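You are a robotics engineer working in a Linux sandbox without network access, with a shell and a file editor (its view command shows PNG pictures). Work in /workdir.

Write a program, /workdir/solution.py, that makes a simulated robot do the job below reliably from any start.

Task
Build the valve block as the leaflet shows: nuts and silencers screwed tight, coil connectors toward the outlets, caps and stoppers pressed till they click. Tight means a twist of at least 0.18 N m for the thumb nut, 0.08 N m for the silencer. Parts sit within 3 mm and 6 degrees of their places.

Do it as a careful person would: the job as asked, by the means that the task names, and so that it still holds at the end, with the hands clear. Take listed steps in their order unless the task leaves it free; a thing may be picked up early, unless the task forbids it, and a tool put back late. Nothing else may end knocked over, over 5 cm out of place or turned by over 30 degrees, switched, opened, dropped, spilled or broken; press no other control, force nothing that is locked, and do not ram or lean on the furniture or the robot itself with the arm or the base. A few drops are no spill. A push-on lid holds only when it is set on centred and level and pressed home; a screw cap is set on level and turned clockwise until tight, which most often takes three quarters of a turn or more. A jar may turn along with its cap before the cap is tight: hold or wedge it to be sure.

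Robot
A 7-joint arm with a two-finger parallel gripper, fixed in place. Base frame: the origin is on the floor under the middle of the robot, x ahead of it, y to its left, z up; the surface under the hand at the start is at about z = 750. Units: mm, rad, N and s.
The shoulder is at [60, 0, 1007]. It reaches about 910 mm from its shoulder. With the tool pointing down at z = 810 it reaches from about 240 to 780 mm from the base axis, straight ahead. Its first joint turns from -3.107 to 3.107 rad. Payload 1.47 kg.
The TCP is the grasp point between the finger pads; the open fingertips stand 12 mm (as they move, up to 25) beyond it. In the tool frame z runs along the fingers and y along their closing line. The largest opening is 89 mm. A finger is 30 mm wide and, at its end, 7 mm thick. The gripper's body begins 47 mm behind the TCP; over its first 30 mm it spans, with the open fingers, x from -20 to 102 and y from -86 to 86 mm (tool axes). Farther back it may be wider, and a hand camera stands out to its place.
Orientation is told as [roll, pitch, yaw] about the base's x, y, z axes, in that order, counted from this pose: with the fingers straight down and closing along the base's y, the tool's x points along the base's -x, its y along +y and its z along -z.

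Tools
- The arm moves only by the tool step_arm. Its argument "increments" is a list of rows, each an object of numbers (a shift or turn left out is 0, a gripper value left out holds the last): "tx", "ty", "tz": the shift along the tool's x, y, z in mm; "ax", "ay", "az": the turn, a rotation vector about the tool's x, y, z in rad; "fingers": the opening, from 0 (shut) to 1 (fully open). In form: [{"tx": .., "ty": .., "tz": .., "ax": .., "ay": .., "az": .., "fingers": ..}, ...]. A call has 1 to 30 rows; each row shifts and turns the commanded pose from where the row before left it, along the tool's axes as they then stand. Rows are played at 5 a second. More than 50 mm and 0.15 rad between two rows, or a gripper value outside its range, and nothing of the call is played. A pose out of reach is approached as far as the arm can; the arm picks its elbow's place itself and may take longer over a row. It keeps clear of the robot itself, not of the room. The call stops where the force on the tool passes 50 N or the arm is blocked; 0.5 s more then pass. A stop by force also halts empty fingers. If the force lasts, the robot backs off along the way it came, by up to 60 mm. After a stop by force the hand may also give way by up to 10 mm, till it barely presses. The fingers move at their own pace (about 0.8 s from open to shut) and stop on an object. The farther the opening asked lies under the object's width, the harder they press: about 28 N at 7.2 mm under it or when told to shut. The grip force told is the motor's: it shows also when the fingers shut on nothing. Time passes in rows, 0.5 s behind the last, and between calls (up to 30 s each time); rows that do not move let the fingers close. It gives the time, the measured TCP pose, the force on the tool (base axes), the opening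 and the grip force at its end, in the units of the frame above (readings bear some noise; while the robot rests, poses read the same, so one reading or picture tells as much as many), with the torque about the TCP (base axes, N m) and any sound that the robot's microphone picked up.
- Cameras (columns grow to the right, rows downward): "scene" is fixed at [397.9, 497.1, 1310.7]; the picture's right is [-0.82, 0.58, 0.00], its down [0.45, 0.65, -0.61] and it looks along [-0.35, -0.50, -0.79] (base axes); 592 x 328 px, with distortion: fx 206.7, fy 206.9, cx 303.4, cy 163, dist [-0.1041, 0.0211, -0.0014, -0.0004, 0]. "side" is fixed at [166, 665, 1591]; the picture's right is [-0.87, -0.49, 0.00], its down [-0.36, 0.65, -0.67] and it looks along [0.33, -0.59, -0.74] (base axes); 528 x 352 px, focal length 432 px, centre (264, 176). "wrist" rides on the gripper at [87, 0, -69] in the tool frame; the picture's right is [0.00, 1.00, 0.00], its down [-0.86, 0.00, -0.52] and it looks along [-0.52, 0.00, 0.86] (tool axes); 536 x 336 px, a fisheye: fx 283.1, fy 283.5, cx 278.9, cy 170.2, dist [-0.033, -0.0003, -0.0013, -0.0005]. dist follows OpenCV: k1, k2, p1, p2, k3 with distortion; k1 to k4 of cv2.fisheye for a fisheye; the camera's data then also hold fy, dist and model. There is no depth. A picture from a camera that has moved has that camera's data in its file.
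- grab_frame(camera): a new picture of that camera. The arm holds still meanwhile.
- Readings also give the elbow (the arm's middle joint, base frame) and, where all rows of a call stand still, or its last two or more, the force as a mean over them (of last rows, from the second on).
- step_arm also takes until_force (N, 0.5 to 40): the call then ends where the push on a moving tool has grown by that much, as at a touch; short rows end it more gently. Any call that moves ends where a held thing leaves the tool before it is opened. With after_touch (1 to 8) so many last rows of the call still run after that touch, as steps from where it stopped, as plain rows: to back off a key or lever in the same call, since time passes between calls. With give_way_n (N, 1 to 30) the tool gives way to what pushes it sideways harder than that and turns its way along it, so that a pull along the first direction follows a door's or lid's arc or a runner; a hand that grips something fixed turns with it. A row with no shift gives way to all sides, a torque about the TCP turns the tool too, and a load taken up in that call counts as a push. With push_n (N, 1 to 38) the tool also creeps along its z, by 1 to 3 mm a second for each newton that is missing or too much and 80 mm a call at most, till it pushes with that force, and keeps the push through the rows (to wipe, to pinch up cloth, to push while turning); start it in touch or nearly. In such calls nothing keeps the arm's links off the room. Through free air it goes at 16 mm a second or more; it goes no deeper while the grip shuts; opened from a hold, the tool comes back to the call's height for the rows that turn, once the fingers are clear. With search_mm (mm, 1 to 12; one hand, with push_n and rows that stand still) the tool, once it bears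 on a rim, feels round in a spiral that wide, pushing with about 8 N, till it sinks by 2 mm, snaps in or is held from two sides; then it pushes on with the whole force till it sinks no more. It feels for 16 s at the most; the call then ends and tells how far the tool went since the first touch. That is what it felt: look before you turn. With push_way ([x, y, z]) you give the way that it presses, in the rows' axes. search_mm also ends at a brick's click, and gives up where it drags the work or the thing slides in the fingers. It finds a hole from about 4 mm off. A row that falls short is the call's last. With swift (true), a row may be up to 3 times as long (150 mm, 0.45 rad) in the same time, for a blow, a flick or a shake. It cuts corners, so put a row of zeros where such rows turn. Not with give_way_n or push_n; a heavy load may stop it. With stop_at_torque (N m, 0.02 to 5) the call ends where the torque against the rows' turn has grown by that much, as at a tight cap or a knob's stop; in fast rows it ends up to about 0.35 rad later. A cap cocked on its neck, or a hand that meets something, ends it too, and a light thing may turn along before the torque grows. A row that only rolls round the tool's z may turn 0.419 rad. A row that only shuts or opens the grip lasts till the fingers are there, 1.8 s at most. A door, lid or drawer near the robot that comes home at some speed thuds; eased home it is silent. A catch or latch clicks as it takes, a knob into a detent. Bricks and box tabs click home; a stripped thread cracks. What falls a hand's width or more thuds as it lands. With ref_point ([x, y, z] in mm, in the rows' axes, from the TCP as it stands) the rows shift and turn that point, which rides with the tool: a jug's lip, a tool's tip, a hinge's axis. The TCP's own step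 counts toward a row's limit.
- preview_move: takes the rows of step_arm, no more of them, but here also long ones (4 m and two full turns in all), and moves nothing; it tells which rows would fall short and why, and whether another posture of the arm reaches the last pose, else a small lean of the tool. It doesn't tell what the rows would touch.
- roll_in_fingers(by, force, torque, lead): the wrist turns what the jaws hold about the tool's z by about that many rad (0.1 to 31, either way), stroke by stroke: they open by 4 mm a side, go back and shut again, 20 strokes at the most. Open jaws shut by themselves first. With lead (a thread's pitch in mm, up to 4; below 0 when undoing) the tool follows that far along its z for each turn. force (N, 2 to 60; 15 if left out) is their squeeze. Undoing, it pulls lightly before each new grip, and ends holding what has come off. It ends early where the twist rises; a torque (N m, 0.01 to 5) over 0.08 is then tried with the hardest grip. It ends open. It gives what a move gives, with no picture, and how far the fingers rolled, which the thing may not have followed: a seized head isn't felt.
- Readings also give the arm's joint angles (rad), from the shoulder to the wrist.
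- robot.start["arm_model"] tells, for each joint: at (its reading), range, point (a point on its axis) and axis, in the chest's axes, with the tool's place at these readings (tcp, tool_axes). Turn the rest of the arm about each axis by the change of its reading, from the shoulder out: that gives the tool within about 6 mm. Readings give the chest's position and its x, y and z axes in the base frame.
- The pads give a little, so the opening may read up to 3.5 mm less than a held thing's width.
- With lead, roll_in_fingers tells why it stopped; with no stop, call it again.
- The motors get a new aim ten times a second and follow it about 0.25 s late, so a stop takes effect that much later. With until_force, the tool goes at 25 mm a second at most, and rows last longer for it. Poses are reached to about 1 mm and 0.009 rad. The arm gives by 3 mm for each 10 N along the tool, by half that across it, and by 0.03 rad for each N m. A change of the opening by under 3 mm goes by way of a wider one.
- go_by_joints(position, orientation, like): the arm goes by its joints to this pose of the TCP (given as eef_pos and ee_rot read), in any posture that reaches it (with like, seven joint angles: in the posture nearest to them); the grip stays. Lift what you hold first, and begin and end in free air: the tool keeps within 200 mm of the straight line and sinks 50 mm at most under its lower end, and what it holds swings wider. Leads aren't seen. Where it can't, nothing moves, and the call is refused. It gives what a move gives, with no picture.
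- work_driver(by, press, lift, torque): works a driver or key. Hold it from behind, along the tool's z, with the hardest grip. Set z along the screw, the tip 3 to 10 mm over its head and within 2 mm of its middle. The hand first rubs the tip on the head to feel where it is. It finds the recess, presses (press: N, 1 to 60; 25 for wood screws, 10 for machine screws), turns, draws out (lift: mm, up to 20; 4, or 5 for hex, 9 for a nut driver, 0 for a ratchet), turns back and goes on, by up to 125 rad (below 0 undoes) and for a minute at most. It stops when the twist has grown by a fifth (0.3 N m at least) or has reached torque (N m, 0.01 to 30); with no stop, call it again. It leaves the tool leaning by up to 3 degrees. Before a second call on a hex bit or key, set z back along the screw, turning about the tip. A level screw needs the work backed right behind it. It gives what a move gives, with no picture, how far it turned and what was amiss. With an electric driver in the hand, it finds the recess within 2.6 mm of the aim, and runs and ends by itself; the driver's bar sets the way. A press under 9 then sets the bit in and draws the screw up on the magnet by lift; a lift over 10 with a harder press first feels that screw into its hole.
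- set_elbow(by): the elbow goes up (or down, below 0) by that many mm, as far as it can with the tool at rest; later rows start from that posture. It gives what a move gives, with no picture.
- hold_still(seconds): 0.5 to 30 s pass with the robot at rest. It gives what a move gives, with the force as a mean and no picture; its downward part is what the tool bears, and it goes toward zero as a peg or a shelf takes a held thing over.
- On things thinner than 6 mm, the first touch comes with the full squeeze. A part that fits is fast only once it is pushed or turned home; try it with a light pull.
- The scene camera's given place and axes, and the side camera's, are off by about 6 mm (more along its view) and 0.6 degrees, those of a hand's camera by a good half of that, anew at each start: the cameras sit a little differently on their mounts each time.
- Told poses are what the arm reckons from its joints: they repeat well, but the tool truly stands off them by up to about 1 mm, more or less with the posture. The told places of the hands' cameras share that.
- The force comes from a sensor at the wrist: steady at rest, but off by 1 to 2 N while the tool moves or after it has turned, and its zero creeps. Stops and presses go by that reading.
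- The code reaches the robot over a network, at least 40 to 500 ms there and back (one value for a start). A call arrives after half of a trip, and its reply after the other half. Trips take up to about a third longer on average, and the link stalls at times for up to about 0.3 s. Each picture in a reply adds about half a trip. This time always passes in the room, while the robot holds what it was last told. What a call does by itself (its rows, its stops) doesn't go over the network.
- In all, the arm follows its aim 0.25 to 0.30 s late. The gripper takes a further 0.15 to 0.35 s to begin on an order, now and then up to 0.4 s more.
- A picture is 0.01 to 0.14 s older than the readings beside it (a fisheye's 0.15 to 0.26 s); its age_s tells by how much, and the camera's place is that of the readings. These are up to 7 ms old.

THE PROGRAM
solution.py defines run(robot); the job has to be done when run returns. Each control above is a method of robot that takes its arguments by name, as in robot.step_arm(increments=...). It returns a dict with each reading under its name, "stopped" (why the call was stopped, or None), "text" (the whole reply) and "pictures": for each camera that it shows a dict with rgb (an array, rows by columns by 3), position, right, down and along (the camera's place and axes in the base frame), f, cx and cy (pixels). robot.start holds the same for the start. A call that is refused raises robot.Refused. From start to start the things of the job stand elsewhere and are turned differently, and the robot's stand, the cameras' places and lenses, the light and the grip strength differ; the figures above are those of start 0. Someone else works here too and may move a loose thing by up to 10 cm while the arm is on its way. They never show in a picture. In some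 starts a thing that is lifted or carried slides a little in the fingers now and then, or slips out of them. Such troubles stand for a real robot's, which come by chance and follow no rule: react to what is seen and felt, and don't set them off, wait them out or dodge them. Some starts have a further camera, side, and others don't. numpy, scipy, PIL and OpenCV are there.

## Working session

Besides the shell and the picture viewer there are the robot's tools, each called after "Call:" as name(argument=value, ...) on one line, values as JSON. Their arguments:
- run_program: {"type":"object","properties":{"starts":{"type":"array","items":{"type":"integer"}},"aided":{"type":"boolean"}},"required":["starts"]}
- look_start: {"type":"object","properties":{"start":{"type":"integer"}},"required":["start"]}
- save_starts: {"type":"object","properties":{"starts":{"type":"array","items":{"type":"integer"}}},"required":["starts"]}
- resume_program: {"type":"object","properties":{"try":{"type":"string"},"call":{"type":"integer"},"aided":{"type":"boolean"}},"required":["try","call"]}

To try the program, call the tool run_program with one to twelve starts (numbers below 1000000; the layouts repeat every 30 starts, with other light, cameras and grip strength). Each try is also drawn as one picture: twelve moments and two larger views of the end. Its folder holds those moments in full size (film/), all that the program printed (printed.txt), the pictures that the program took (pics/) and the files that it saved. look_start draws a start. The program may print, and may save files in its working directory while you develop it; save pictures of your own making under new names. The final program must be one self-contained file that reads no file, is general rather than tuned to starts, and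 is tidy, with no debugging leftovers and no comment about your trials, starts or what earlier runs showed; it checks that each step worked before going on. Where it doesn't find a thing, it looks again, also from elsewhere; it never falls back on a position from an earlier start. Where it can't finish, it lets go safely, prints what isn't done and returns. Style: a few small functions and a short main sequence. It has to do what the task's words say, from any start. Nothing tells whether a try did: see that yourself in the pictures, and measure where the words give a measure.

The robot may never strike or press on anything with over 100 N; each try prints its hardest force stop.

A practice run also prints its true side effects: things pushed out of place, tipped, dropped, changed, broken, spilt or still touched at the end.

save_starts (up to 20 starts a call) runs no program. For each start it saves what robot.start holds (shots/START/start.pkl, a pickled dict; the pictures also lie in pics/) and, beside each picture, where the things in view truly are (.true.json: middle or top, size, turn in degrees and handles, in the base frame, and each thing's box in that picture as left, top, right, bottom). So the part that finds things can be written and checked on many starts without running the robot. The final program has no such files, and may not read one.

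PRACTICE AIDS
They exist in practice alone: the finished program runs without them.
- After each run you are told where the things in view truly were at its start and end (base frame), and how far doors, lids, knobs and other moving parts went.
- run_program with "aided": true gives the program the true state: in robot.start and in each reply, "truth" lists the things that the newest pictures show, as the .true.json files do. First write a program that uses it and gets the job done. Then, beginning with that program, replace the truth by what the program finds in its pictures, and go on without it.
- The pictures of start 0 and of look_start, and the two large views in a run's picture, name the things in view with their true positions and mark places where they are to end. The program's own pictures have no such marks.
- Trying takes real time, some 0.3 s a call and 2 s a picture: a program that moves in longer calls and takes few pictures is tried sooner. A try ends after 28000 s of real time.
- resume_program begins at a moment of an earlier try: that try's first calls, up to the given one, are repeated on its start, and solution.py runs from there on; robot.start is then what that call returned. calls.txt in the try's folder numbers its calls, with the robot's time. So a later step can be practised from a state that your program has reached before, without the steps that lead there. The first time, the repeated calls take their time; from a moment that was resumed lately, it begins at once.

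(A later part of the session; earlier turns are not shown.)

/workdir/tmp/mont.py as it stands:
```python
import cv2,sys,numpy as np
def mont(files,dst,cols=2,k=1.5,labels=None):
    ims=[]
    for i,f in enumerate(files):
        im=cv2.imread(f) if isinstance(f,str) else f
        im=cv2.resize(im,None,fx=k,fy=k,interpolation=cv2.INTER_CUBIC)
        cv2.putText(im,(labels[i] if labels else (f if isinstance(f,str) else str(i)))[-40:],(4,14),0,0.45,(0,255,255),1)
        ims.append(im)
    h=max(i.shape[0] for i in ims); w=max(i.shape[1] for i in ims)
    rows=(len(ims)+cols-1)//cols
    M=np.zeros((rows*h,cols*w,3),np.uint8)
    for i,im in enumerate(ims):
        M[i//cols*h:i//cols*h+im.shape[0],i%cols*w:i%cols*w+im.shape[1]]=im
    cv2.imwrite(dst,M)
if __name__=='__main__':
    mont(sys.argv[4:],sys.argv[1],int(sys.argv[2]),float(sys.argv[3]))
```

```bash
cd /workdir; cat src/d_arm.py src/e_scene.py
```

```text
# ---------------------------------------------------------------- the arm

DOWN = np.diag([-1.0, 1.0, -1.0])
SHOULDER = np.array([60.0, 0.0, 1007.0])
FULL_OPENING = 88.8


def hand_axes(yaw, pitch=0.0):
    """Tool axes; a pitch above 0 lifts the camera's side."""
    return turn([0, 0, yaw]) @ turn([0, pitch, 0]) @ DOWN


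def bearing(places):
    return np.arctan2(places[..., 1], places[..., 0] - SHOULDER[0])


def wrist(poses):
    return poses[..., :3, 3] - 247 * poses[..., :3, 2]


def twist(poses):
    """The tool's turn about the vertical, apart from its lean."""
    axes = poses[..., :3, :3] @ DOWN
    return np.arctan2(axes[..., 1, 0] - axes[..., 0, 1], axes[..., 0, 0] + axes[..., 1, 1])


def winding(poses):
    """About the angle that the last joint takes."""
    return wrap(bearing(wrist(poses)) - twist(poses) - np.pi)


def stretch(poses):
    """The span of upper arm and forearm that a pose needs; they are 649 mm long together."""
    way = SHOULDER - wrist(poses)
    along = (way * poses[..., :3, 2]).sum(-1)
    return np.hypot(along, np.sqrt((way * way).sum(-1) - along ** 2) - 76)


def strain(poses):
    """What it costs to use a pose: nothing in the middle of the arm's range, infinity beyond it."""
    span, wound, radius = stretch(poses), abs(winding(poses)), np.linalg.norm((wrist(poses) - SHOULDER)[..., :2], axis=-1)
    cost = 0.4 * np.maximum(span - 615, 0) + 12 * np.maximum(wound - 2.4, 0) + 0.1 * np.maximum(330 - radius, 0)
    return np.where((span < 644) & (wound < 2.97) & (radius > 240) & (poses[..., 2, 2] < -0.45), cost, np.inf)


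def drawn_in(poses, limit):
    """Poses moved toward the robot till they need no more than that stretch."""
    for _ in range(4):
        poses = frame(unit((SHOULDER - wrist(poses)) * [1, 1, 0]) * np.maximum(stretch(poses) - limit, 0)[..., None]) @ poses
    return poses


def effort(start, poses):
    """About how many rows the way to each pose takes."""
    turned = bearing(wrist(poses)) - winding(poses) - bearing(wrist(start)) + winding(start)
    leaned = np.linalg.norm(poses[..., :3, 2] - start[:3, 2], axis=-1)
    return np.maximum(apart(start, poses) / 45, np.hypot(turned, leaned) / 0.14)


@cache
def hand_points(opening):
    """Points on the fingers, and on the rest of the hand, in the tool frame."""
    solids = hand_solids(opening)
    body = np.concatenate([gathered(outline, solids[4:], 14)[0], gathered(skin, solids[4:], 16)[0]])
    corners = [put(s.pose, grid(*[(-1, 1)] * 3).reshape(-1, 3) * s.half) for s in solids[:4]]
    return np.float32(np.concatenate([gathered(outline, solids[:4], 7)[0], *corners])), np.float32(body)


def room(poses, points, relief, margin):
    """How high the lowest of the points stands over the relief, for each pose."""
    placed = put(np.float32(poses), points)
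    return (placed[..., 2] - relief.under(placed, margin)).min(-1)


class Arm:
    """The robot, with the pose that it was last told to take (aim) and the one that it reads (pose)."""

    def __init__(self, robot):
        self.robot, self.clicked = robot, False
        self.note(robot.start)
        self.aim = self.pose

    def ask(self, control, **arguments):
        try:
            return getattr(self.robot, control)(**arguments)
        except self.robot.Refused as refusal:
            raise Trouble(f"the robot refused: {refusal}") from None

    def note(self, reading):
        self.reading, self.opening = reading, reading["grip_width"]
        self.clicked |= any(sound in str(reading.get("heard")) for sound in ("snap", "click"))
        self.pose = frame(reading["eef_pos"], Rotation.from_euler("xyz", reading["ee_rot"]).as_matrix() @ DOWN)
        trace(self, reading)  #DEV

    def rows(self, path):
        steps = np.linalg.inv([self.aim, *path[:-1]]) @ np.array(path)
        values = np.c_[steps[:, :3, 3], Rotation.from_matrix(steps[:, :3, :3]).as_rotvec()]
        return [dict(zip(("tx", "ty", "tz", "ax", "ay", "az"), row)) for row in values.tolist()]

    def follow(self, poses, stride=48, opening=None, **options):
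        """Plays straight lines through the poses; tells whether it came to their end."""
        path = [self.aim]
        for pose in poses:
            start = path[-1]
            count = int(max(apart(start, pose) / stride, angle_between(start, pose) / 0.147)) + 1
            path += list(between(start, pose, np.arange(1, count + 1)[:, None] / count))
        rows = self.rows(path[1:])
        if opening is not None:
            rows[0]["fingers"] = opening / FULL_OPENING
        for first in range(0, len(rows), 30):
            self.note(self.ask("step_arm", increments=rows[first:first + 30], **options))
            done = not self.reading["stopped"] and not any(key.startswith("out of reach") for key in self.reading)
            if not done:
                break
        arrived = done and apart(path[-1], self.pose) < 2 and angle_between(path[-1], self.pose) < 0.015
        self.aim = between(path[-1], self.pose, 0.35) if arrived else self.pose
        return done

    def shift(self, way, stride=48, **options):
        return self.follow([frame(way) @ self.aim], stride, **options)

    def feel(self, way, force=3.5, stride=2.5):
        """Moves gently and tells whether it touched something."""
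        return not self.shift(way, stride, until_force=force)

    def leave_to(self, control, **arguments):
        """Lets a control move the arm in its own way, and tells why it stopped."""
        self.note(self.ask(control, **arguments))
        self.aim = self.pose
        return self.reading["stopped"] or ""

    def grip(self, opening):
        self.note(self.ask("step_arm", increments=[{"fingers": float(opening / FULL_OPENING)}]))

    def picture(self):
        shot = self.ask("grab_frame", camera="wrist")
        keep(self, shot)  #DEV
        return Picture(shot["pictures"]["wrist"], self.pose, self.opening)

    def route(self, goal, relief, body):
        """Poses up to a goal that keep the body's points above the relief and the wrist in its range."""
        ends, wound = np.array([self.aim, goal]), self.reading["joint angles"][6]
        windings = np.array([wound + wrap(winding(self.aim) - wound), winding(goal)])
        yaws = bearing(wrist(ends)) - windings - np.pi
        leans = Rotation.from_matrix(ends[:, :3, :3] @ DOWN @ turn(np.outer(-yaws, UP))).as_rotvec()
        length, angle = apart(*ends), np.hypot(yaws[1] - yaws[0], np.linalg.norm(leans[1] - leans[0]))
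        shares = np.linspace([1, 0], [0, 1], int(max(length / 40, angle / 0.135)) + 2)
        poses = frame(shares @ ends[:, :3, 3], turn(shares @ leans) @ turn(np.outer(shares @ yaws, UP)) @ DOWN)
        lowest = put(poses, body)[..., 2].min(-1)
        clear = np.minimum(room(poses, body, relief, 20) - 12, lowest - TABLE - (75 if length > 100 else 0))
        needed, index = poses[:, 2, 3] + np.maximum(-clear, 0), np.arange(len(poses))
        poses[:, 2, 3] = (needed - 20 * np.maximum(abs(index[:, None] - index) - 1, 0)).max(1)
        poses = drawn_in(poses, 643)
        return [poses[0]] * bool(clear[0] < 0) + list(poses) + [poses[-1], goal, goal]

    def in_reach(self, path):
        verdict = self.ask("preview_move", increments=self.rows(path[::-(len(path) // 30 + 1)][::-1]))
        if "every row is in reach" not in verdict: log('preview', len(path), verdict.get('text', str(verdict))[:300].replace('\n', ' '), path[-1][:3, 3], stretch(path[-1]), winding(path[-1]))  #DEV
        return "every row is in reach" in verdict

    def straighten(self, goal, relief, body):
        """Rises over everything, then goes by its joints toward a goal, so that the elbow is on top again."""
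        log('straighten', np.round(self.reading["joint angles"], 1))  #DEV
        high = overhead(bearing(wrist(self.aim)), 0.8 * self.reading["joint angles"][6])
        if not any(self.follow(self.route(high, relief, body)) for _ in range(3)):
            raise Trouble("the arm cannot rise")
        way, wound = float(bearing(wrist(goal))), float(winding(goal))
        high = overhead(way, wound)
        self.leave_to("go_by_joints", position=high[:3, 3].tolist(), orientation=[0, 0, float(twist(high))],
                      like=[way, 0, 0, 1.6, 0, 1.6, wound])

    def travel(self, goal, solids, load=(), opening=None, then=()):
        """Goes to a pose over everything, if it and the poses that are to follow are in reach."""
        relief = Relief(solids, (550, 0), (550, 900), 5)
        body = np.concatenate([*hand_points(round(max(self.opening, opening or 0))), np.reshape(load, (-1, 3))])
        path = self.route(goal, relief, body)
        swivel = abs(self.reading["joint angles"][0] - bearing(wrist(self.pose)))
        if swivel > (2.0 if len(load) else 0.8) or not self.in_reach([*path, *then]):
            self.straighten(goal, relief, body)
            path = self.route(goal, relief, body)
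            if not self.in_reach([*path, *then]):
                raise Trouble("a pose is out of reach")
        if apart(path[0], self.aim) > 5 and opening is not None:
            self.follow(path[:1])
        if not self.follow(path, opening=opening):
            raise Trouble("the arm was held up on its way")


def overhead(way, wound):
    """An upright pose high above the table, of that bearing and that winding."""
    return frame(SHOULDER + [460 * np.cos(way), 460 * np.sin(way), 20], hand_axes(way - wound - np.pi))


def viewpoint(place, yaw, pitch, distance, aside=0.0):
    """The tool's pose that shows a place above the fingers; drawn back toward the robot if that is too far."""
    axes = hand_axes(yaw, pitch)
    return drawn_in(frame(place - axes @ (Picture.mount[:3, 3] + [-0.41 * distance, aside, 0.91 * distance]), axes), 622)


# ---------------------------------------------------------------- what stands where

Slot = namedtuple("Slot", "kind pose entry inside")  # heights over the seat: on the rim, and surely past the rim


def slots(block, coils):
    """Where each part belongs, in the leaflet's order."""
    steps = [(CARTRIDGE, BORES, 16, 18, 8), (PLATE, [np.mean(BORES, 0)], 10, 46, 8), (NUT, STUDS, 18, 11, 9),
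             (SILENCER, EXHAUSTS, 12.5, 6, 4.8), (STOPPER, TEST_PORTS, 3, 14, 9)]
    steps += [(kind, [bore], 25, 40, 8) for kind, bore in zip(coils, BORES)] + [(CAP, BORES, 48, 9, 6)]
    return [Slot(kind, block @ level(*at, z), *heights) for kind, places, z, *heights in steps for at in places]


def over(part, slot):
    return part.kind is slot.kind and np.linalg.norm((part.pose - slot.pose)[:2, 3]) < 8


def lodged(pose, slot):
    """Whether a part in that pose is past the rim of a slot."""
    return apart(pose, slot.pose) < slot.inside + 1


def sits(part, slot):
    """Whether a part is in its place, as far as the camera can tell."""
    return part and apart(part.pose, slot.pose) < 4.5 and (part.kind.round or angle_between(part.pose, slot.pose) < 0.065)


class Scene:
    """What is known of the table, kept up to date through the arm's camera."""

    def __init__(self, arm):
        self.arm, self.fixed, self.loose, self.fitted = arm, list(GROUND), [], []
        self.block = self.tray = self.coils = None

    def solids(self, but=None):
        return self.fixed + solids_of(p for p in self.loose + self.fitted if p is not but)

    def tour(self, middle, shift=0.0):
        """Pictures of the whole table: two of the block, a far row and a near row."""
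        row, pictures = np.array([-370, -125, 125, 370]) + shift, []
        stops = [(0, -20, -4.7, 0.15, 260)] + [(125 - abs(shift), y, -np.pi, 0.4, 265) for y in row]
        stops += [(0, 20, -1.57, 0.15, 260)] + [(-20 - abs(shift), y, -0.5, 0.15, 290) for y in row[::-1]]
        for x, y, yaw, pitch, distance in stops:
            place = np.array([middle[0] + x, middle[1] + y, TABLE + 20])
            with suppress(Trouble):
                self.arm.travel(viewpoint(place, bearing(place) + yaw, pitch, distance), self.solids(), opening=0)
                pictures.append(self.arm.picture())
        return pictures

    def survey(self, shift):
        """Finds the fixtures, the plate and the parts, reads the leaflet and returns the slots."""
        self.fixed, self.loose = list(GROUND), []
        self.arm.travel(frame([580, 0, 1080], hand_axes(np.pi, 0.3)), GROUND, opening=0)
        pictures = [self.arm.picture()]
        rough = find_rectangle(is_grey(redness(pictures, TABLE + 32)), (91, 286), TABLE + 32)[0]
        pictures += self.tour(rough[:3, 3], shift)
        self.block = find_block(pictures)
        ahead, aside, _ = np.moveaxis(put(np.linalg.inv(self.block), PLAN), -1, 0)
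        grey = is_grey(redness(pictures, TABLE + 20)) & (ahead < 260) & (abs(aside) < 500)
        rack = find_slab(pictures, grey & (aside > 150), RACK)
        self.tray = find_slab(pictures, grey & (aside < -150), TRAY)
        leaflet = find_leaflet(pictures, is_grey(redness(pictures, TABLE + 4)) & (ahead > 150) & (abs(aside) < 380))
        self.loose = [find_plate(pictures)]
        self.fixed += moved(BLOCK, self.block) + moved(RACK, rack) + moved(TRAY, self.tray)
        self.fixed += moved(LEAFLET, leaflet) + moved(REST, self.loose[0].pose)
        self.update(pictures, self.block[:3, 3] + [25, 0, 0], (270, 560))
        panel = drawn_coils(leaflet).mean(0) + 10 * leaflet[:3, 2]
        self.coils = read_coils(self.look(panel, 1) + pictures, leaflet)
        dump(self, 's0')  #DEV
        log('parts', {k.name: sum(p.kind is k for p in self.loose) for k in KINDS})  #DEV
        return slots(self.block, self.coils)

    def look(self, place, count, earlier=(), but=None, distances=(185, 215, 260)):
        """New pictures of a place, from clear and differing directions, after the earlier ones."""
        poses = np.array([viewpoint(place, bearing(place) + yaw, pitch, distance, aside)
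                          for yaw in spread(np.pi, 0.5) for pitch in (-0.15, 0.1, 0.4)
                          for distance in distances for aside in (-75, 0, 75)])
        eyes, pictures = (poses @ Picture.mount)[:, :3, 3], list(earlier)
        ball = place + 8 * np.r_[np.eye(3), -np.eye(3)[:2]]
        rays = ball - eyes[:, None]
        blocked = (cast(self.solids(but), eyes[:, None], unit(rays))[0] < np.linalg.norm(rays, axis=-1) - 5).mean(1)
        seen = np.array([place - eye for eye in eyes])[:, None] @ (poses @ Picture.mount)[:, :3, :3]
        body = np.concatenate(hand_points(round(self.arm.opening)))
        cost = strain(poses) + 60 * blocked + 0.12 * np.linalg.norm(place - eyes, axis=1)
        cost += 200 * np.maximum(abs(seen[:, 0, 1] / seen[:, 0, 2] + 0.15) - 0.2, 0)
        cost[room(poses, body, Relief(self.solids(), place, 450, 5), 20) < 12] = np.inf
        for _ in range(count + 4):
            alike = sum(np.maximum(1 - np.linalg.norm(unit(eyes - place) - unit(p.camera[:3, 3] - place), axis=1) / 0.7, 0)
                        for p in pictures)
            choice = np.argmin(cost + effort(self.arm.aim, poses) + 60 * alike)
            if len(pictures) == len(earlier) + count or cost[choice] == np.inf:
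                break
            cost[choice] = np.inf
            with suppress(Trouble):
                self.arm.travel(poses[choice], self.solids())
                pictures.append(self.arm.picture())
        if not pictures:
            raise Trouble("the camera cannot be brought to a place")
        return pictures

    def update(self, pictures, middle, reach):
        """Drops the loose parts in an area that the pictures no longer show, and adds those that are new."""
        for part in list(self.loose):
            if part.kind is not PLATE and (abs(part.pose[:2, 3] - middle[:2]) < reach).all():
                score, most = Finder(pictures, part.pose[:3, 3], self.solids(part), 45).rate(part.kind, part.pose)
                if score < 0.25 * most - 60:
                    log('gone', part.kind.name, part.pose[:3, 3], score, most)  #DEV
                    self.forget(part)
        if all(part.kind is not PLATE for part in self.loose + self.fitted):
            with suppress(Trouble):
                self.loose.append(find_plate(pictures))
        for part in discover(pictures, self.solids(), middle, reach):
            self.loose.append(top_toward(part, (part.pose - self.tray)[:3, 3]))

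    def forget(self, part):
        self.loose = [other for other in self.loose if other is not part]

    def scan(self, place):
        """Looks round a place where something was lost or moved."""
        self.update(self.look(place, 4, distances=(300, 340)), place, 150)

    def scan_table(self):
        middle = self.block[:3, 3]
        self.update(self.tour(middle, RNG.uniform(-60, 60)), middle + [25, 0, 0], (290, 640))

    def refit(self, part, pictures):
        """Replaces a loose part by what the pictures show of it, if they still do."""
        self.forget(part)
        if part.kind is PLATE:
            again = find_plate(pictures)
        else:
            finder = Finder(pictures, part.pose[:3, 3], self.solids())
            fits = [finder.settle(part.kind, poses) for poses in (part.pose[None], finder.guess(part.kind)[0])]
            again = top_toward(max(fits, key=lambda fit: fit.score), part.pose[:3, 2])
        log('refit', part.kind.name, again.pose[:3, 3], 'moved', again.pose[:3, 3] - part.pose[:3, 3], 'st', again.stance, 'q', again.quality, truly(again.pose[:3, 3]))  #DEV
        if again.quality < 0.22:
            raise Trouble(f"a {part.kind.name} is no longer where it was")
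        self.loose.append(again)
        return again

    def shown_at(self, slot, pictures):
        """The part that the pictures show in or on a slot, if any."""
        if slot.kind is PLATE:
            pose, quality = fit_edges(pictures, PLATE.solids, slot.pose, LEVEL + [3], (8, 5, 3, 2))
        else:
            others = [part for part in self.loose + self.fitted if not over(part, slot)]
            finder = Finder(pictures, slot.pose[:3, 3], self.fixed + solids_of(others), solid_ground=False)
            pose, quality = finder.seated(slot.kind, slot.pose)
        log('SITS?', slot.kind.name, (pose - slot.pose)[:3, 3], 'turn', 0 if slot.kind.round else np.degrees(angle_between(pose, slot.pose)), 'q', quality, truly(slot.pose[:3, 3]))  #DEV
        return Part(slot.kind, pose, 0, 0, quality) if quality > (0.45 if slot.kind is PLATE else 0.1) else None

    def inspect(self, slot):
        """Looks at a slot from close by, twice if in doubt, and notes the part that is there as loose."""
        self.loose, self.fitted = ([p for p in parts if not over(p, slot)] for parts in (self.loose, self.fitted))
        likely, pictures = Part(slot.kind, slot.pose), [self.arm.picture()]
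        self.loose.append(likely)
        try:
            for _ in range(2):
                pictures = self.look(slot.pose[:3, 3], 2, pictures, but=likely)
                part = self.shown_at(slot, pictures)
                if sits(part, slot):
                    break
        finally:
            self.forget(likely)
        self.loose += [part] if part else []
        return part

    def accept(self, part, slot):
        self.forget(part)
        self.fitted.append(Part(slot.kind, slot.pose))
```

```bash
cd /workdir; cat src/f_grasp.py src/g_build.py src/z_run.py
```

```text
# ---------------------------------------------------------------- choosing grasps
# A hold is the tool's pose in a part's frame. A rest is a part's pose on a floor at z = 0.

Holds = namedtuple("Holds", "width poses cost direct detour rest")
Grasp = namedtuple("Grasp", "cost pose hold width opening rest direct", defaults=[None] * 6)
GAPS = [(6, 4, 0), (4.5, 2, 6), (3, 1, 16), (2, 0, 35)]  # room beside the part, margin to other things, cost


def lean_cost(tools):
    lean = np.arccos(np.clip(-tools[..., 2, 2], -1, 1))
    return 12 * lean ** 2 + 50 * np.maximum(lean - 0.96, 0) + 30 * abs(tools[..., 2, 1])


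def pad_contacts(kind, jaws, pitch):
    """The width between the pads, the holds of one direction in which they meet the first solid, and their costs."""
    body, axes, step = kind.solids[0], jaws @ hand_axes(0, pitch), 1.5 if kind.round else 3
    across = gathered(outline, [body] if kind.round else kind.solids, 3)[0] @ jaws[:, 1]
    width, square = np.ptp(across), np.ptp(across) < kind.width + 1
    tip, half = fingertip(width), abs(body.half @ jaws) * [not kind.round, 0, 1] if square else np.array([6, 0, 6])
    touched = put(body.pose, grid(spread(half[0], 3), [0], spread(half[2], step)).reshape(-1, 3) @ jaws.T) @ axes
    shifts = grid(np.arange(-33, 34, step), [-(across.max() + across.min()) / 2],
                  tip + kind.tips + np.arange(-45, 30, step)).reshape(-1, 1, 3)
    x, _, z = np.moveaxis(touched + shifts, -1, 0)
    inside = np.clip(np.minimum(15 - abs(x), np.minimum(tip - 1.5 - z, z - tip + 30)) / 3, 0, 1)
    firm = inside.mean(1) * 2 * np.linalg.norm(half)
    aside = abs((inside * x).sum(1) / (inside.sum(1) + 1e-9)) + 0.3 * abs(x.mean(1))
    points = kind.points @ axes
    x, _, z = np.moveaxis(points[abs(points[:, 1] + shifts[0, 0, 1]) > width / 2 + 1] + shifts, -1, 0)
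    good = (firm > 2.5) & ~((abs(x) < 18) & (z < tip + 3)).any(1) & (points[:, 2].min() + shifts[:, 0, 2] > -35)
    cost = 120 / np.minimum(firm[good], 18) + 0.5 * aside[good] + (0 if square else 100 + 0.5 * width)
    return width, frame(-shifts[good, 0] @ axes.T, axes), cost


def hanging(tools, width):
    """How high above its rest a part has to be let go so that the hand stays off the floor."""
    upward = tools.reshape(-1, 4, 4)[0, 2, :3]
    fingers, body = ((points @ upward).min() + tools[..., 2, 3] for points in hand_points(round(width + 6)))
    return np.maximum(np.maximum(1.5 - fingers, 9 - body), 0)


@cache
def holds(kind):
    """For each direction of the hand on a part: its holds, which of them can fit it, and the best detour."""
    tables = []
    for jaws, pitch in product(kind.jaws, np.radians(np.arange(-180, 180, 10))):
        rests = [(frame(UP * height, turn(tilt)) @ symmetry, regrasps)
                 for tilt, height, regrasps in [*kind.stances, *kind.topples] for symmetry in kind.symmetries[::24]]
        rests = [(rest, regrasps) for rest, regrasps in rests
                 if abs(rest[2, :3] @ jaws[:, 1]) < 0.01 and rest[2, :3] @ jaws @ hand_axes(0, pitch)[:, 2] < -0.45]
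        width, poses, cost = pad_contacts(kind, jaws, pitch) if rests else (0, [], [])
        if not len(poses):
            continue
        detours, direct = [], np.zeros(len(poses), bool)
        for rest, regrasps in rests:
            tools, height = rest @ poses, rest[2, 3]
            drop = hanging(tools, width)
            detours.append((np.where(drop < 9, 50 + 90 * regrasps + 0.4 * height * drop + lean_cost(tools), np.inf), rest))
            if regrasps == 0 and tools[0, 2, 2] < -0.999 and width < kind.width + 1:
                central = np.linalg.norm(tools[:, :2, 3], axis=1) < (1 if kind in SCREWS else 5 + 0.2 * kind.size)
                direct = central & (tools[:, 2, 3] - height - fingertip(width) > kind.tips - 0.1)
        tables.append(Holds(width, poses, cost, direct, *min(detours, key=lambda option: (option[0] + cost).min())))
    return tables


def alike_poses(part):
    """The poses that mean the same for a part; the first of a round part's has its y level."""
    pose = part.pose
    if part.kind.round:
        side = unit(np.cross(UP, pose[:3, 2]) + [0, 1e-6, 0])
        pose = frame(pose[:3, 3], np.c_[np.cross(side, pose[:3, 2]), side, pose[:3, 2]])
    return pose @ part.kind.symmetries


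def way_out(tool):
    """The direction between the fingers that is nearest to upward."""
    return unit(UP - tool[2, 1] * tool[:3, 1])


def likeness(poses, other):
    """From 1 for the same pose to 0 for quite another."""
    differ = np.linalg.norm(poses[..., :3, :3] - other[:3, :3], axis=(-1, -2)) / 0.5 + apart(poses, other) / 60
    return np.exp(-differ ** 2)


def clear_hold(pose, table, cost, relief, limit):
    """The cheapest hold of a table, under a limit, that the hand can get to: its cost, index and opening."""
    best = (limit, None, None)
    for gap, margin, tightness in GAPS:
        some = np.flatnonzero(cost + tightness < best[0])
        if not len(some):
            break
        fingers, body = hand_points(round(table.width + 2 * gap))
        tools = pose @ table.poses[some]
        ways = np.outer((0, 12, 30) if abs(tools[0, 2, 1]) > 0.03 else 0, way_out(tools[0]))
        clear = np.min([room(frame(way) @ tools, fingers, relief, margin) for way in ways], 0)
        total = np.where(clear > 1.2, cost[some] + tightness + 3 * np.maximum(4 - clear, 0), np.inf)
        first = tools[total.argmin()]
        total[room(first, body, relief, margin + 3) + tools[:, 2, 3] - first[2, 3] < 6] = np.inf
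        total += np.maximum(strain(tools), strain(raised(tools, 40)))
        if total.min() < best[0]:
            best = (total.min(), some[total.argmin()], table.width + 2 * gap)
    return best


def plan_grasp(part, slot, relief, start, failed=()):
    """The best grasp on a part: a direct one to fit it with, or one that leads to a better rest."""
    kind, tables, poses = part.kind, holds(part.kind), alike_poses(part)
    firsts = np.array([table.poses[table.cost.argmin()] for table in tables])
    tools = poses[:, None] @ firsts
    at_slot = strain(slot @ kind.symmetries[:, None] @ firsts).min(0) + (0 if part.stance == 0 else np.inf)
    costs = [t.cost + np.where(t.direct, np.minimum(t.detour, s), t.detour) for t, s in zip(tables, at_slot)]
    turning = lean_cost(tools) + 0.2 * effort(start, tools) + sum(50 * likeness(tools, other) for other in failed)
    bounds = turning + [cost.min() for cost in costs] + strain(frame(-20 * unit(tools[..., :3, 3] * [1, 1, 0])) @ tools)
    best = Grasp(np.inf)
    for i, j in zip(*np.unravel_index(bounds.argsort(None), bounds.shape)):
        if bounds[i, j] >= best.cost - 1:
            break
        table = tables[j]
        cost, index, opening = clear_hold(poses[i], table, costs[j] + turning[i, j], relief, best.cost)
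        if index is not None:
            direct = table.direct[index] and at_slot[j] < table.detour[index]
            best = Grasp(cost, poses[i], table.poses[index], table.width, opening, table.rest, direct)
    return best


def plan_rest(kind, grasp, slot, solids, start, failed=()):
    """The tool's pose that sets a held part on free mat so that it is easy to grasp next, and the part's pose."""
    relief = Relief(solids, (520, slot[1, 3]), (480, 800), 2)
    spots = grid(np.arange(350, 700, 20), slot[1, 3] + np.arange(-440, 441, 20), [TABLE]).reshape(-1, 1, 3)
    free = sum(relief.under(spots, margin) <= TABLE for margin in (24, 36, 48, 60))
    poses = frame(spots, turn(np.outer(spread(np.pi, 0.4), UP))) @ grasp.rest
    tools = raised(poses @ grasp.hold, hanging(grasp.rest @ grasp.hold, grasp.width))
    cost = strain(tools) + 0.3 * effort(start, tools) - 8 * free + sum(50 * likeness(tools, other) for other in failed)
    cost += 0.06 * abs(np.linalg.norm(spots[..., :2], axis=-1) - 530) + 0.01 * apart(poses, slot)
    options, (fingers, body) = [], hand_points(round(grasp.width + 10))
    for index in zip(*np.unravel_index(cost.argsort(None), cost.shape)):
        if cost[index] == np.inf or len(options) == 6:
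            break
        pose, tool = poses[index], tools[index]
        if (all(likeness(pose, option[2]) < 0.1 for option in options) and room(pose, kind.points, relief, 16) > -2
                and room(tool, fingers, relief, 8) > 0.5 and room(tool, body, relief, 8) > 7):
            options.append((cost[index] + plan_grasp(Part(kind, pose), slot, relief, tool, failed).cost, tool, pose))
    if not options:
        raise Trouble(f"there is no room to rest a {kind.name}")
    return min(options, key=lambda option: option[0])[1:]


# ---------------------------------------------------------------- building

class Builder:
    """Takes parts from the table and fits them."""

    def __init__(self, robot):
        self.arm = Arm(robot)
        self.scene = Scene(self.arm)
        self.kind = self.grasp = None  # what the fingers hold, and how
        self.place, self.astray = None, False  # where the part in work was last, and whether it has left from there
        self.failed = []  # poses at which something went wrong

    def plan(self):
        """Surveys the table, from other viewpoints if need be, and returns the slots."""
        for shift in (0, 45):
            with suppress(Trouble):
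                return self.scene.survey(shift)
        return self.scene.survey(-45)

    def find(self, kind):
        """A loose part of a kind, freshly seen."""
        scene = self.scene
        if self.astray:
            scene.scan(self.place)
        if not any(part.kind is kind for part in scene.loose):
            scene.scan_table()
        part = min((part for part in scene.loose if part.kind is kind), default=None,
                   key=lambda p: apart(p.pose, frame(self.place)) + 200 * sum(apart(p.pose, f) < 60 for f in self.failed))
        if part is None:
            raise Trouble(f"no {kind.name} was found")
        self.place, self.astray = part.pose[:3, 3], True
        distances = (260, 300) if kind is PLATE else (185, 215, 260)
        pictures = scene.look(self.place, 2 if part.stance == 0 else 4, but=part, distances=distances)
        part = scene.refit(part, pictures)
        scene.update(pictures, self.place, 60)
        return part

    def take(self, part, slot):
        """Grasps a part and lifts it, unless it is in its slot."""
        arm, scene, kind = self.arm, self.scene, part.kind
        grasp = plan_grasp(part, slot.pose, Relief(scene.solids(part), part.pose[:3, 3], 330, 1), arm.aim, self.failed)
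        if grasp.hold is None:
            self.failed.append(part.pose)
            dump(scene, f'stuck{len(self.failed)}')  #DEV
            raise Trouble(f"the hand cannot get to a {kind.name}")
        tool = grasp.pose @ grasp.hold
        log('grasp', kind.name, 'cost', grasp.cost, 'w', grasp.width, grasp.opening, 'direct', grasp.direct, 'lean', np.degrees(np.arccos(-np.clip(tool[2, 2], -1, 1))) * np.sign(tool[2, 0]), 'stretch', float(stretch(tool)), 'wind', float(winding(tool)))  #DEV
        self.failed.append(tool)
        tips = put(tool, hand_points(round(grasp.opening))[0])[:, 2].min()
        way = way_out(tool) * (put(part.pose, kind.points)[:, 2].max() + 14 - tips) / way_out(tool)[2]
        arm.travel(frame(way) @ tool, scene.solids(), opening=grasp.opening, then=[tool])
        scene.forget(part)
        self.check_stayed(part)
        if all(arm.feel(tool[:3, 3] - arm.aim[:3, 3], stride=4) and apart(arm.pose, tool) > 2.5 for _ in range(2)):
            log('met at', arm.pose[:3, 3] - tool[:3, 3])  #DEV
            arm.shift(way)
            raise Trouble(f"the fingers met something on their way to a {kind.name}")
        arm.grip(0)
        log('gripped', arm.opening, 'off', arm.pose[:3, 3] - tool[:3, 3])  #DEV
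        off = np.linalg.solve(tool, arm.pose)[:3, 3] * [1, 0, 1]  # the pads draw the part into their middle
        self.kind, self.grasp = kind, grasp._replace(hold=grasp.hold @ frame(off))
        self.check_held()
        self.failed.pop()
        if not lodged(part.pose, slot):
            arm.shift(way, 12)
            self.check_held()

    def check_stayed(self, part):
        picture = self.arm.picture()
        if part.kind is PLATE:
            pose, met = fit_edges([picture], PLATE.solids, part.pose, LEVEL, (5, 3, 2))
            log('stayed', met, pose[:3, 3] - part.pose[:3, 3], yaw_of(pose) - yaw_of(part.pose))  #DEV
            stayed = met > 0.4 and np.linalg.norm((pose - part.pose)[:2, 3]) < 4
        else:
            score, most = Finder([picture], part.pose[:3, 3], self.scene.solids(), 50).rate(part.kind, part.pose)
            log('stayed', score, most, truly(part.pose[:3, 3]))  #DEV
            stayed = score > 0.4 * part.quality * most - 30
        if not stayed:
            raise Trouble(f"a {part.kind.name} was moved")

    def check_held(self):
        arm, kind = self.arm, self.kind
        if not (kind.width - 4.5 < arm.opening < self.grasp.width + 3 and arm.reading["grip_force"] > 8):
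            self.place, self.astray = arm.pose[:3, 3] * [1, 1, 0] + UP * (TABLE + 15), True
            arm.grip(self.grasp.opening)
            self.kind = self.grasp = None
            raise Trouble(f"the fingers do not hold the {kind.name}")

    def carry(self, tool, then):
        load = put(np.linalg.inv(self.grasp.hold), self.kind.points[::4])
        self.failed.append(tool)
        try:
            self.arm.travel(tool, self.scene.solids(), load, then=[then])
        finally:
            self.check_held()
        self.failed.pop()
        note_hold(self)  #DEV

    def held_pose(self):
        return self.arm.pose @ np.linalg.inv(self.grasp.hold)

    def let_go(self):
        arm, top = self.arm, put(self.held_pose(), self.kind.points)[:, 2].max()
        arm.grip(self.grasp.width + 9)
        self.kind = self.grasp = None
        arm.shift(UP * (top + 20 - put(arm.pose, hand_points(round(arm.opening))[0])[:, 2].min()), 15)

    def set_down(self, slot):
        """Rests the held part on the mat."""
        arm, kind = self.arm, self.kind
        tool, pose = plan_rest(kind, self.grasp, slot.pose, self.scene.solids(), arm.aim, self.failed)
        log('rest', pose[:3, 3], 'lean', np.degrees(np.arccos(-np.clip(tool[2, 2], -1, 1))) * np.sign(tool[2, 0]), 'drop', float(hanging(self.grasp.rest @ self.grasp.hold, self.grasp.width)), 'stretch', float(stretch(tool)), 'wind', float(winding(tool)))  #DEV
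        self.carry(raised(tool, 20), tool)
        arm.feel(UP * -22, 2.5, 2)
        log('set down', arm.pose[:3, 3] - tool[:3, 3])  #DEV
        self.let_go()
        self.scene.loose.append(Part(kind, pose, nearest_stance(kind, pose)[0]))
        self.place, self.astray = pose[:3, 3], False

    def fetch(self, slot, there):
        """Gets a part into the fingers upright, resting it on the mat between grasps as often as that takes."""
        if there and lodged(there.pose, slot):
            self.take(there, slot)
            if self.grasp.direct:
                return
        for _ in range(6):
            if self.grasp:
                self.set_down(slot)
            self.take(self.find(slot.kind), slot)
            if self.grasp.direct:
                return
        raise Trouble(f"no {slot.kind.name} could be brought upright")

    def insert(self, slot):
        """Brings the held part over its slot and lets it in, feeling for the hole if it meets the rim."""
        arm, hover = self.arm, slot.entry + 10
        arm.clicked = False
        tools = slot.pose @ slot.kind.symmetries @ self.grasp.hold
        tool = tools[np.argmin(strain(tools) + 3 * abs(winding(tools)) + 0.2 * effort(arm.aim, tools)
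                               + sum(50 * likeness(raised(tools, hover), other) for other in self.failed))]
        self.carry(raised(tool, hover), tool)
        for width in (4, 4, 6):
            arm.follow([raised(tool, hover - 3)])
            arm.feel(UP * -(hover + 1))
            log('first touch', (self.held_pose() - slot.pose)[:3, 3])  #DEV
            if (arm.pose - tool)[2, 3] > slot.inside:
                arm.leave_to("step_arm", increments=[{"tz": 0.0}] * 5, push_n=8, search_mm=width)
                log('searched', (self.held_pose() - slot.pose)[:3, 3], (arm.reading['stopped'] or '')[:60])  #DEV
            self.check_held()
            if (arm.pose - tool)[2, 3] < slot.inside + 1:
                return
            arm.follow([raised(tool, hover)] * 2, 12)
            self.check_held()
        raise Trouble(f"the {slot.kind.name} did not go in")

    def reseat(self, slot):
        """Turns a held part that is in its slot already the right way, and pushes it down."""
        held = self.held_pose()
        axes = min(slot.pose @ slot.kind.symmetries, key=lambda pose: angle_between(pose, held))[:3, :3]
        self.arm.follow([frame(held[:3, 3], axes) @ self.grasp.hold] * 2)
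        self.arm.feel(UP * -(slot.inside + 3))

    def screw(self):
        """Turns the held part in and tells whether it got tight."""
        lead, torque = SCREWS[self.kind]
        for _ in range(4):
            why = self.arm.leave_to("roll_in_fingers", by=25, lead=lead, torque=torque)
            log('rolled', self.arm.reading.get('fingers rolled'), why[-30:], self.arm.reading.get('heard'))  #DEV
            if "torque" in why:
                return True
        return False

    def press(self, slot):
        """Presses on a part's top with shut fingers and tells whether it has clicked."""
        arm, top = self.arm, slot.pose[2, 3] + slot.kind.points[:, 2].max()
        log('clicked before press', arm.clicked)  #DEV
        arm.grip(0)
        arm.feel(UP * (top + fingertip(0) - 12 - arm.pose[2, 3]), 30, 3)
        log('pressed', arm.pose[2, 3] - fingertip(0) - top, arm.reading['ft_force'], arm.clicked)  #DEV
        arm.shift(UP * 30)
        return arm.clicked

    def fasten(self, slot):
        """Lets go of an inserted part, screwed tight or pressed home if it is of such a kind; tells if it is fast."""
        self.place, self.astray = slot.pose[:3, 3], True
        tight = slot.kind not in SCREWS or self.screw()
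        self.let_go()
        return self.press(slot) if slot.kind in (STOPPER, CAP) else tight

    def fit(self, slot, fast=False):
        """Works on a slot till its part is seen to sit fast in it, beginning anew when a step goes wrong."""
        self.place, self.astray, self.failed = slot.pose[:3, 3], fast, []
        tried, reason = fast, f"a {slot.kind.name} does not sit fast in its place"
        for _ in range(12):
            try:
                there = self.scene.inspect(slot) if tried and not self.grasp else None
                if fast and sits(there, slot):
                    dump(self.scene, 'now')  #DEV
                    return self.scene.accept(there, slot)
                if tried and not self.grasp: log('TROUBLE redo', fast, bool(there))  #DEV
                fast = False
                self.fetch(slot, there)
                tried = True
                (self.reseat if lodged(self.held_pose(), slot) else self.insert)(slot)
                fast = self.fasten(slot)
            except Trouble as trouble:
                log('TROUBLE', trouble)  #DEV
                reason = trouble
        raise Trouble(reason)

    def review(self, done):
        """Looks over the parts that show on the block, and fits anew those that are out of place."""
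        scene, pictures = self.scene, []
        for y in (-90, 0, 90):
            pictures = scene.look(put(scene.block, [[0, y, 15]])[0], 2, pictures, distances=(215, 260))
        for slot in done:
            if slot.kind not in (CARTRIDGE, PLATE) and not sits(scene.shown_at(slot, pictures), slot):
                log('TROUBLE review')  #DEV
                self.fit(slot, fast=True)

    def withdraw(self):
        """Rests whatever is still held and takes the hand clear of the work."""
        arm = self.arm
        with suppress(Trouble):
            if self.grasp:
                self.set_down(Slot(self.kind, self.scene.block, 0, 0))
        with suppress(Trouble):
            if self.grasp:
                arm.feel(UP * (TABLE - arm.pose[2, 3]), stride=5)
                self.let_go()
            arm.follow([drawn_in(raised(arm.aim, max(980 - arm.aim[2, 3], 0)), 635)])


def run(robot):
    builder, plan, done = Builder(robot), [], []
    try:
        plan = builder.plan()
        for slot in plan:
            builder.fit(slot)
            done.append(slot)
            if len(done) in (len(plan) - len(BORES), len(plan)):  # before the caps cover the coils, and at the end
                builder.review(done)
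        print("The valve block is built.")
    except Trouble as trouble:
        left = ", ".join(slot.kind.name for slot in plan[len(done):]) if plan else "everything"
        print(f"Not done, because {trouble}. Left to fit: {left or 'a part that came out of place'}.")
    finally:
        builder.withdraw()
    log('cpu', time.process_time())  #DEV
```

```bash
cd /workdir; cat tmp/n2.py; echo ------; cat dev/lib.py; echo -----; cat dev/build.py; echo ----; cat dev/v.sh; ls dev; ls runs | tail -30
```

```text
exec(open('/workdir/dev/lib.py').read())
import re
for run in sorted(glob.glob('runs/01[679]_*')):
  V=None
  for l in open(run+'/log.txt'):
    m=re.match(r'\[(\d+)\] refit thumb nut \[(.*?)\].* st (\S+) q (\S+)',l)
    if not m or float(m[4])<0.25: continue
    if V is None: V=pics(run); fixed,block,_,loose=scene_of(run+'/s0.pkl')
    t,at=int(m[1]),np.array(m[2].split(),float)
    P=[v for v in V if t-14<v.clock<=t+0.6 and v.covers(v.project(at),8)][-2:]
    others=solids_of([p for p in loose if np.linalg.norm(p.pose[:3,3]-at)>20 and p.kind not in (CARTRIDGE,PLATE)])
    F=Finder(P,at,fixed+others); R=[]; S=[]; free=np.array([1,1,0,0,0,0])
    for ax in (np.eye(3),FLIP):
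        p=climb(F.judge(NUT,FINE),frame(at,ax)[None],10,np.geomspace(1.5,.2,7),free,16)[0][0]; R.append(F.rate(NUT,p))
        s=0
        for g in F.glimpses:
            q=climb(lambda ps:g.judge(NUT,FINE,ps)[0],p[None],10,np.geomspace(1,.2,6),free,16)[0]; s=s+g.judge(NUT,FINE,q)[:,0]
        S.append(s)
    (a,b),(c,d)=R,S
    print(run[6:8],run[14:],t,'st',m[3],len(P),f"joint {a[0]-b[0]:.0f} q {a[0]/a[1]-b[0]/b[1]:.2f}  each {c[0]-d[0]:.0f} q {c[0]/c[1]-d[0]/d[1]:.2f}")
------
import glob,pickle,time,sys,os,json
os.environ['OMP_NUM_THREADS']='1'; os.environ['OPENBLAS_NUM_THREADS']='1'
sys.path+=['/workdir/tmp']
for f in sorted(glob.glob('/workdir/src/[a-y]_*.py')): exec(compile(open(f).read(),f,'exec'))
from mont import mont
np.set_printoptions(precision=2,suppress=True,linewidth=170)
MOUNT0=Picture.mount.copy()
def load(run):
    Picture.mount=MOUNT0.copy()
    L=pickle.load(open(run+'/log.pkl','rb')); V=[]
    for r in L:
        T=frame(r['read']['eef_pos'],Rotation.from_euler('xyz',r['read']['ee_rot']).as_matrix()@np.diag([-1.,1,-1]))
        v=Picture(r['pictures']['wrist'],T,r['read']['grip_width']); v.truth=r.get('truth',[]); V.append(v)
    return V
def draw(v,solids,k=2,col=(0,255,255),im=None,step=3):
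    if im is None: im=cv2.resize((255*(v.rgb[...,::-1]/255.)**0.75).astype(np.uint8),None,fx=k,fy=k,interpolation=cv2.INTER_CUBIC)
    X,_=gathered(outline,solids,step); X=X[:30000]; d=cast(solids,v.camera[:3,3],unit(X-v.camera[:3,3]))[0]; X=X[v.sees(X,d,1)]
    for p in ((v.project(X)+.5)*k-.5).round().astype(int):
        if 0<=p[0]<im.shape[1] and 0<=p[1]<im.shape[0]: im[p[1],p[0]]=col
    return im
VERB=False
def log(*a):
    if VERB: print(*a)
NAME={'valve cartridge':'cartridge','solenoid coil':'coil','coil cap':'cap','test port stopper':'stopper','thumb nut':'thumb nut','silencer':'silencer'}
def compare(parts,truth):
    out=[]
    for t in truth:
        if t['name'] not in NAME: continue
        c=np.array(t['centre']); P=[p for p in parts if NAME[t['name']] in p.kind.name]
        cen=lambda p: p.pose[:3,3]-(6*p.pose[:3,0] if not p.kind.round else 0)
        p=min(P,key=lambda p:np.linalg.norm(cen(p)-c),default=None)
        if p is None or np.linalg.norm(cen(p)-c)>15: out.append((t,None,None,None)); continue
        tilt=np.degrees(np.arccos(np.clip(p.pose[2,2],-1,1))); dt=tilt-t['tilt']
        if not p.kind.round: dt=min(dt,180-tilt-t['tilt'],key=abs)
        dy=np.degrees(wrap(yaw_of(p.pose)-np.radians(t['yaw']+90))) if not p.kind.round and t['tilt']<2 else 0
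        out.append((t,p,cen(p)-c,(dt,dy)))
    return out
def scene_of(f):
    d=pickle.load(open(f,'rb')); K={k.name:k for k in KINDS+[PLATE]}
    loose=[Part(K[p[0]],*p[1:]) for p in d['loose']]
    return [Solid(*s) for s in d['fixed']],d['block'],d.get('plate'),loose
def desc(t): return f"{np.degrees(np.arccos(min(1,-t[2,2]))):.0f}{'up' if t[2,0]>0.01 else 'dn'} r{np.degrees(np.arcsin(t[2,1])):.0f}"
def pics(run):
    f=open(run+'/pics.pkl','rb'); V=[]
    while True:
        try: r=pickle.load(f)
        except EOFError: break
        T=frame(r['read']['eef_pos'],Rotation.from_euler('xyz',r['read']['ee_rot']).as_matrix()@DOWN)
        v=Picture(r['pictures']['wrist'],T,r['read']['grip_width']); v.truth=r['truth'] or []; v.clock=r['read']['clock']; V.append(v); Picture.mount,Picture.grey=r['mount'],r['grey']
    return V
def crop(v,place,solids=(),mm=55,out=300):
    p=v.project(np.array(place,float)); k=283/np.linalg.norm(v.camera[:3,3]-place); s=out/(2*mm*k)
    M=np.array([[s,0,out/2-s*p[0]],[0,s,out/2-s*p[1]]]); im=cv2.warpAffine((255*(v.rgb[...,::-1]/255.)**0.75).astype(np.uint8),M,(out,out),flags=cv2.INTER_CUBIC)
    if len(solids):
        X,_=gathered(outline,solids,2); d=cast(solids,v.camera[:3,3],unit(X-v.camera[:3,3]))[0]; X=X[v.sees(X,d,1)]
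        for q in (v.project(X)@M[:,:2].T+M[:,2]).round().astype(int):
            if 0<=q[0]<out and 0<=q[1]<out: im[q[1],q[0]]=(255,0,255)
    return im
def trace(*a): pass
-----
import sys,glob
final=len(sys.argv)>1 and sys.argv[1]=='final'
files=sorted(glob.glob('/workdir/src/[a-z]_*.py'))
s=''.join(open(f).read() for f in files)
if final: s=''.join(l for l in s.splitlines(True) if '#DEV' not in l)
else:
    s=s.replace('from collections import namedtuple','import os\nos.environ["OPENBLAS_NUM_THREADS"]="1"\nfrom collections import namedtuple',1)
    s+='\n\n'+open('/workdir/dev/hooks.py').read()
    if len(sys.argv)>1: s+='\n'+open(sys.argv[1]).read()
compile(s,'solution.py','exec'); open('/workdir/solution.py','w').write(s); print(len(s.splitlines()),'lines')
----
#!/bin/bash
grep -v -E "^   \.|\] seed|\] slab|\] leaflet|\] block|coil reading" /workdir/runs/$1/log.txt | cut -c1-${2:-200}
base0.py
base1.py
build.py
geo.py
hooks.py
lib.py
m_survey.py
survey0.py
survey1.py
v.sh
016_start17
016_start21
016_start26
016_start27
016_start5
017_start120
017_start122
017_start123
017_start127
017_start129
017_start130
017_start131
017_start134
017_start136
017_start140
017_start145
017_start146
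018_start17
019_start130
019_start131
019_start136
019_start140
019_start151
019_start154
019_start156
019_start158
019_start162
019_start163
019_start165
019_start168
```

```bash
cd /workdir; sed -i "s#for run in sorted(glob.glob('runs/01\[679\]_\*')):#for run in [r for r in sorted(glob.glob('runs/01[79]_*')) if os.path.exists(r+'/s0.pkl')]:#" tmp/n2.py; time python3 tmp/n2.py 2>&1 | tail -90; cat dev/hooks.py
```

```text
17 120 288 st 0 2 joint 374 q 0.24  each 303 q 0.21
17 120 464 st 0 2 joint 321 q 0.24  each 197 q 0.19
17 122 382 st 0 2 joint 321 q 0.22  each 239 q 0.18
17 122 568 st 0 2 joint 253 q 0.20  each 144 q 0.15
17 123 440 st 0 2 joint 336 q 0.23  each 222 q 0.18
17 123 614 st 0 2 joint 298 q 0.19  each 241 q 0.17
17 123 636 st 2 2 joint -142 q -0.02  each 78 q 0.09
17 123 669 st 0 2 joint 439 q 0.26  each 131 q 0.12
17 127 434 st 0 2 joint 307 q 0.21  each 280 q 0.20
17 127 612 st 0 2 joint 298 q 0.21  each 238 q 0.18
17 129 225 st 0 2 joint 262 q 0.20  each 155 q 0.15
17 129 403 st 0 2 joint 407 q 0.27  each 189 q 0.17
17 130 517 st 0 2 joint 325 q 0.24  each 308 q 0.23
17 130 697 st 0 2 joint 354 q 0.22  each 213 q 0.16
17 131 238 st 0 2 joint 407 q 0.27  each 344 q 0.24
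17 131 407 st 0 2 joint 361 q 0.26  each 383 q 0.27
17 134 277 st 0 2 joint 372 q 0.26  each 292 q 0.22
17 134 439 st 0 2 joint 295 q 0.23  each 284 q 0.23
17 136 1078 st 0 2 joint 204 q 0.18  each 201 q 0.19
17 136 1268 st 2 2 joint -104 q 0.03  each 149 q 0.17
17 136 1299 st 0 2 joint -63 q 0.03  each 160 q 0.15
17 136 1387 st 0 2 joint 7 q 0.06  each 150 q 0.14
17 136 1474 st 0 2 joint 86 q 0.10  each 137 q 0.13
17 136 1563 st 0 2 joint 20 q 0.07  each 136 q 0.13
17 136 1650 st 0 2 joint 84 q 0.10  each 160 q 0.14
17 136 1737 st 0 2 joint 81 q 0.09  each 150 q 0.13
17 136 1826 st 0 2 joint 61 q 0.08  each 129 q 0.12
17 140 278 st 0 2 joint 410 q 0.27  each 284 q 0.21
17 140 442 st 0 2 joint 351 q 0.26  each 342 q 0.25
17 145 267 st 0 2 joint 362 q 0.26  each 361 q 0.26
17 145 437 st 0 2 joint 418 q 0.27  each 281 q 0.21
17 146 298 st 0 2 joint 290 q 0.21  each 169 q 0.17
17 146 482 st 0 2 joint 226 q 0.19  each 177 q 0.17
19 130 489 st 0 2 joint 359 q 0.24  each 295 q 0.22
19 130 660 st 0 2 joint 301 q 0.21  each 209 q 0.17
19 131 263 st 0 2 joint 364 q 0.25  each 317 q 0.23
19 131 442 st 0 2 joint 410 q 0.27  each 338 q 0.24
19 136 327 st 2 2 joint -23 q 0.07  each 144 q 0.16
19 136 361 st 0 2 joint -448 q -0.15  each -327 q -0.09
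19 140 288 st 0 2 joint 344 q 0.24  each 266 q 0.21
19 140 451 st 0 2 joint 337 q 0.24  each 316 q 0.23
19 151 246 st 0 2 joint 357 q 0.24  each 290 q 0.21
19 151 274 st 0 2 joint 347 q 0.24  each 146 q 0.15
19 151 452 st 0 2 joint 357 q 0.26  each 359 q 0.26
19 154 246 st 0 2 joint 349 q 0.25  each 348 q 0.26
19 154 428 st 0 2 joint 334 q 0.24  each 326 q 0.24
19 156 322 st 0 2 joint 325 q 0.22  each 267 q 0.19
19 156 500 st 0 2 joint 318 q 0.25  each 322 q 0.25
19 158 308 st 0 2 joint 321 q 0.24  each 324 q 0.24
19 158 490 st 0 2 joint 284 q 0.22  each 288 q 0.22
19 162 376 st 0 2 joint 322 q 0.24  each 323 q 0.25
19 162 545 st 0 2 joint 312 q 0.22  each 230 q 0.18
19 163 466 st 0 2 joint 407 q 0.27  each 311 q 0.22
19 163 642 st 0 2 joint 249 q 0.19  each 238 q 0.18
19 168 369 st 0 2 joint 365 q 0.24  each 297 q 0.21
19 168 548 st 0 2 joint 293 q 0.21  each 228 q 0.18
import pickle, time, os
np.set_printoptions(precision=2, suppress=True, linewidth=200, legacy='1.25')
LOG = open('log.txt', 'w', buffering=1)
PICS = open('pics.pkl', 'wb')
STATE = {'clock': 0, 'n': 0, 'truth': None, 'aided': False}
SKIP={'stopped','text','clock','eef_pos','ee_rot','ft_force','ft_torque','grip_width','grip_force','joint angles','elbow',"joints allow a turn about the tool's z of",'chest position','chest axes','truth','pictures','arm_model'}
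def log(*a): print(f"[{STATE['clock']:.0f}]", *[round(float(x), 3) if isinstance(x, (float, np.floating)) else x for x in a], file=LOG)
def trace(arm, r):
    STATE['clock'] = r['clock']
    print('   .', r['eef_pos'], r['ee_rot'], 'F', r['ft_force'], 'Tz', r['ft_torque'][2], 'w', r['grip_width'], r['grip_force'], 'J', np.round(r['joint angles'], 1), (r['stopped'] or '')[:50], {k: v for k, v in r.items() if k not in SKIP and not k.startswith(('stopped in', 'mean'))} or '', file=LOG)
def keep(arm, shot):
    STATE['truth'] = shot.get('truth'); STATE['n'] += 1; STATE['aided'] = 'truth' in shot
    pickle.dump(dict(pictures=shot['pictures'], truth=shot.get('truth', []), read={k: arm.reading[k] for k in ('eef_pos', 'ee_rot', 'grip_width', 'clock')}, mount=Picture.mount, grey=Picture.grey), PICS); PICS.flush()
    print('   . picture', STATE['n'] - 1, file=LOG)
def truly(place):
    if not STATE['truth']: return ''
    t = min(STATE['truth'], key=lambda t: np.linalg.norm(np.array(t['centre']) - place))
    return f"TRUE {t['name'][-9:]} {t['centre']} y{t['yaw']} t{t['tilt']}" if np.linalg.norm(np.array(t['centre']) - place) < 30 else 'TRUE none'
def dump(scene, name):
    pickle.dump(dict(fixed=[tuple(s) for s in scene.fixed], block=scene.block, coils=[k.name for k in scene.coils or []], mount=Picture.mount, grey=Picture.grey,
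        loose=[(p.kind.name, *p[1:]) for p in scene.loose], fitted=[(p.kind.name, *p[1:]) for p in scene.fitted]), open(name + '.pkl', 'wb'))
def restore(scene, f):
    d = pickle.load(open(f, 'rb')); K = {k.name: k for k in KINDS + [PLATE]}
    scene.fixed = [Solid(*s) for s in d['fixed']]; scene.block = d['block']; scene.coils = [K[n] for n in d['coils']]
    Picture.mount, Picture.grey = d['mount'], d['grey']
    scene.loose = [Part(K[p[0]], *p[1:]) for p in d['loose']]; scene.fitted = [Part(K[p[0]], *p[1:]) for p in d['fitted']]
def note_hold(b):
    if not STATE['aided']: return
    picture = b.arm.picture(); at = b.held_pose()[:3, 3]
    if STATE['truth']: t = min(STATE['truth'], key=lambda t: np.linalg.norm(np.array(t['centre']) - at)); log('hold', b.kind.name, 'true off', np.array(t['centre']) - at, 'tilt', t['tilt'])
real	0m10.353s
user	0m8.730s
sys	0m0.998s
```

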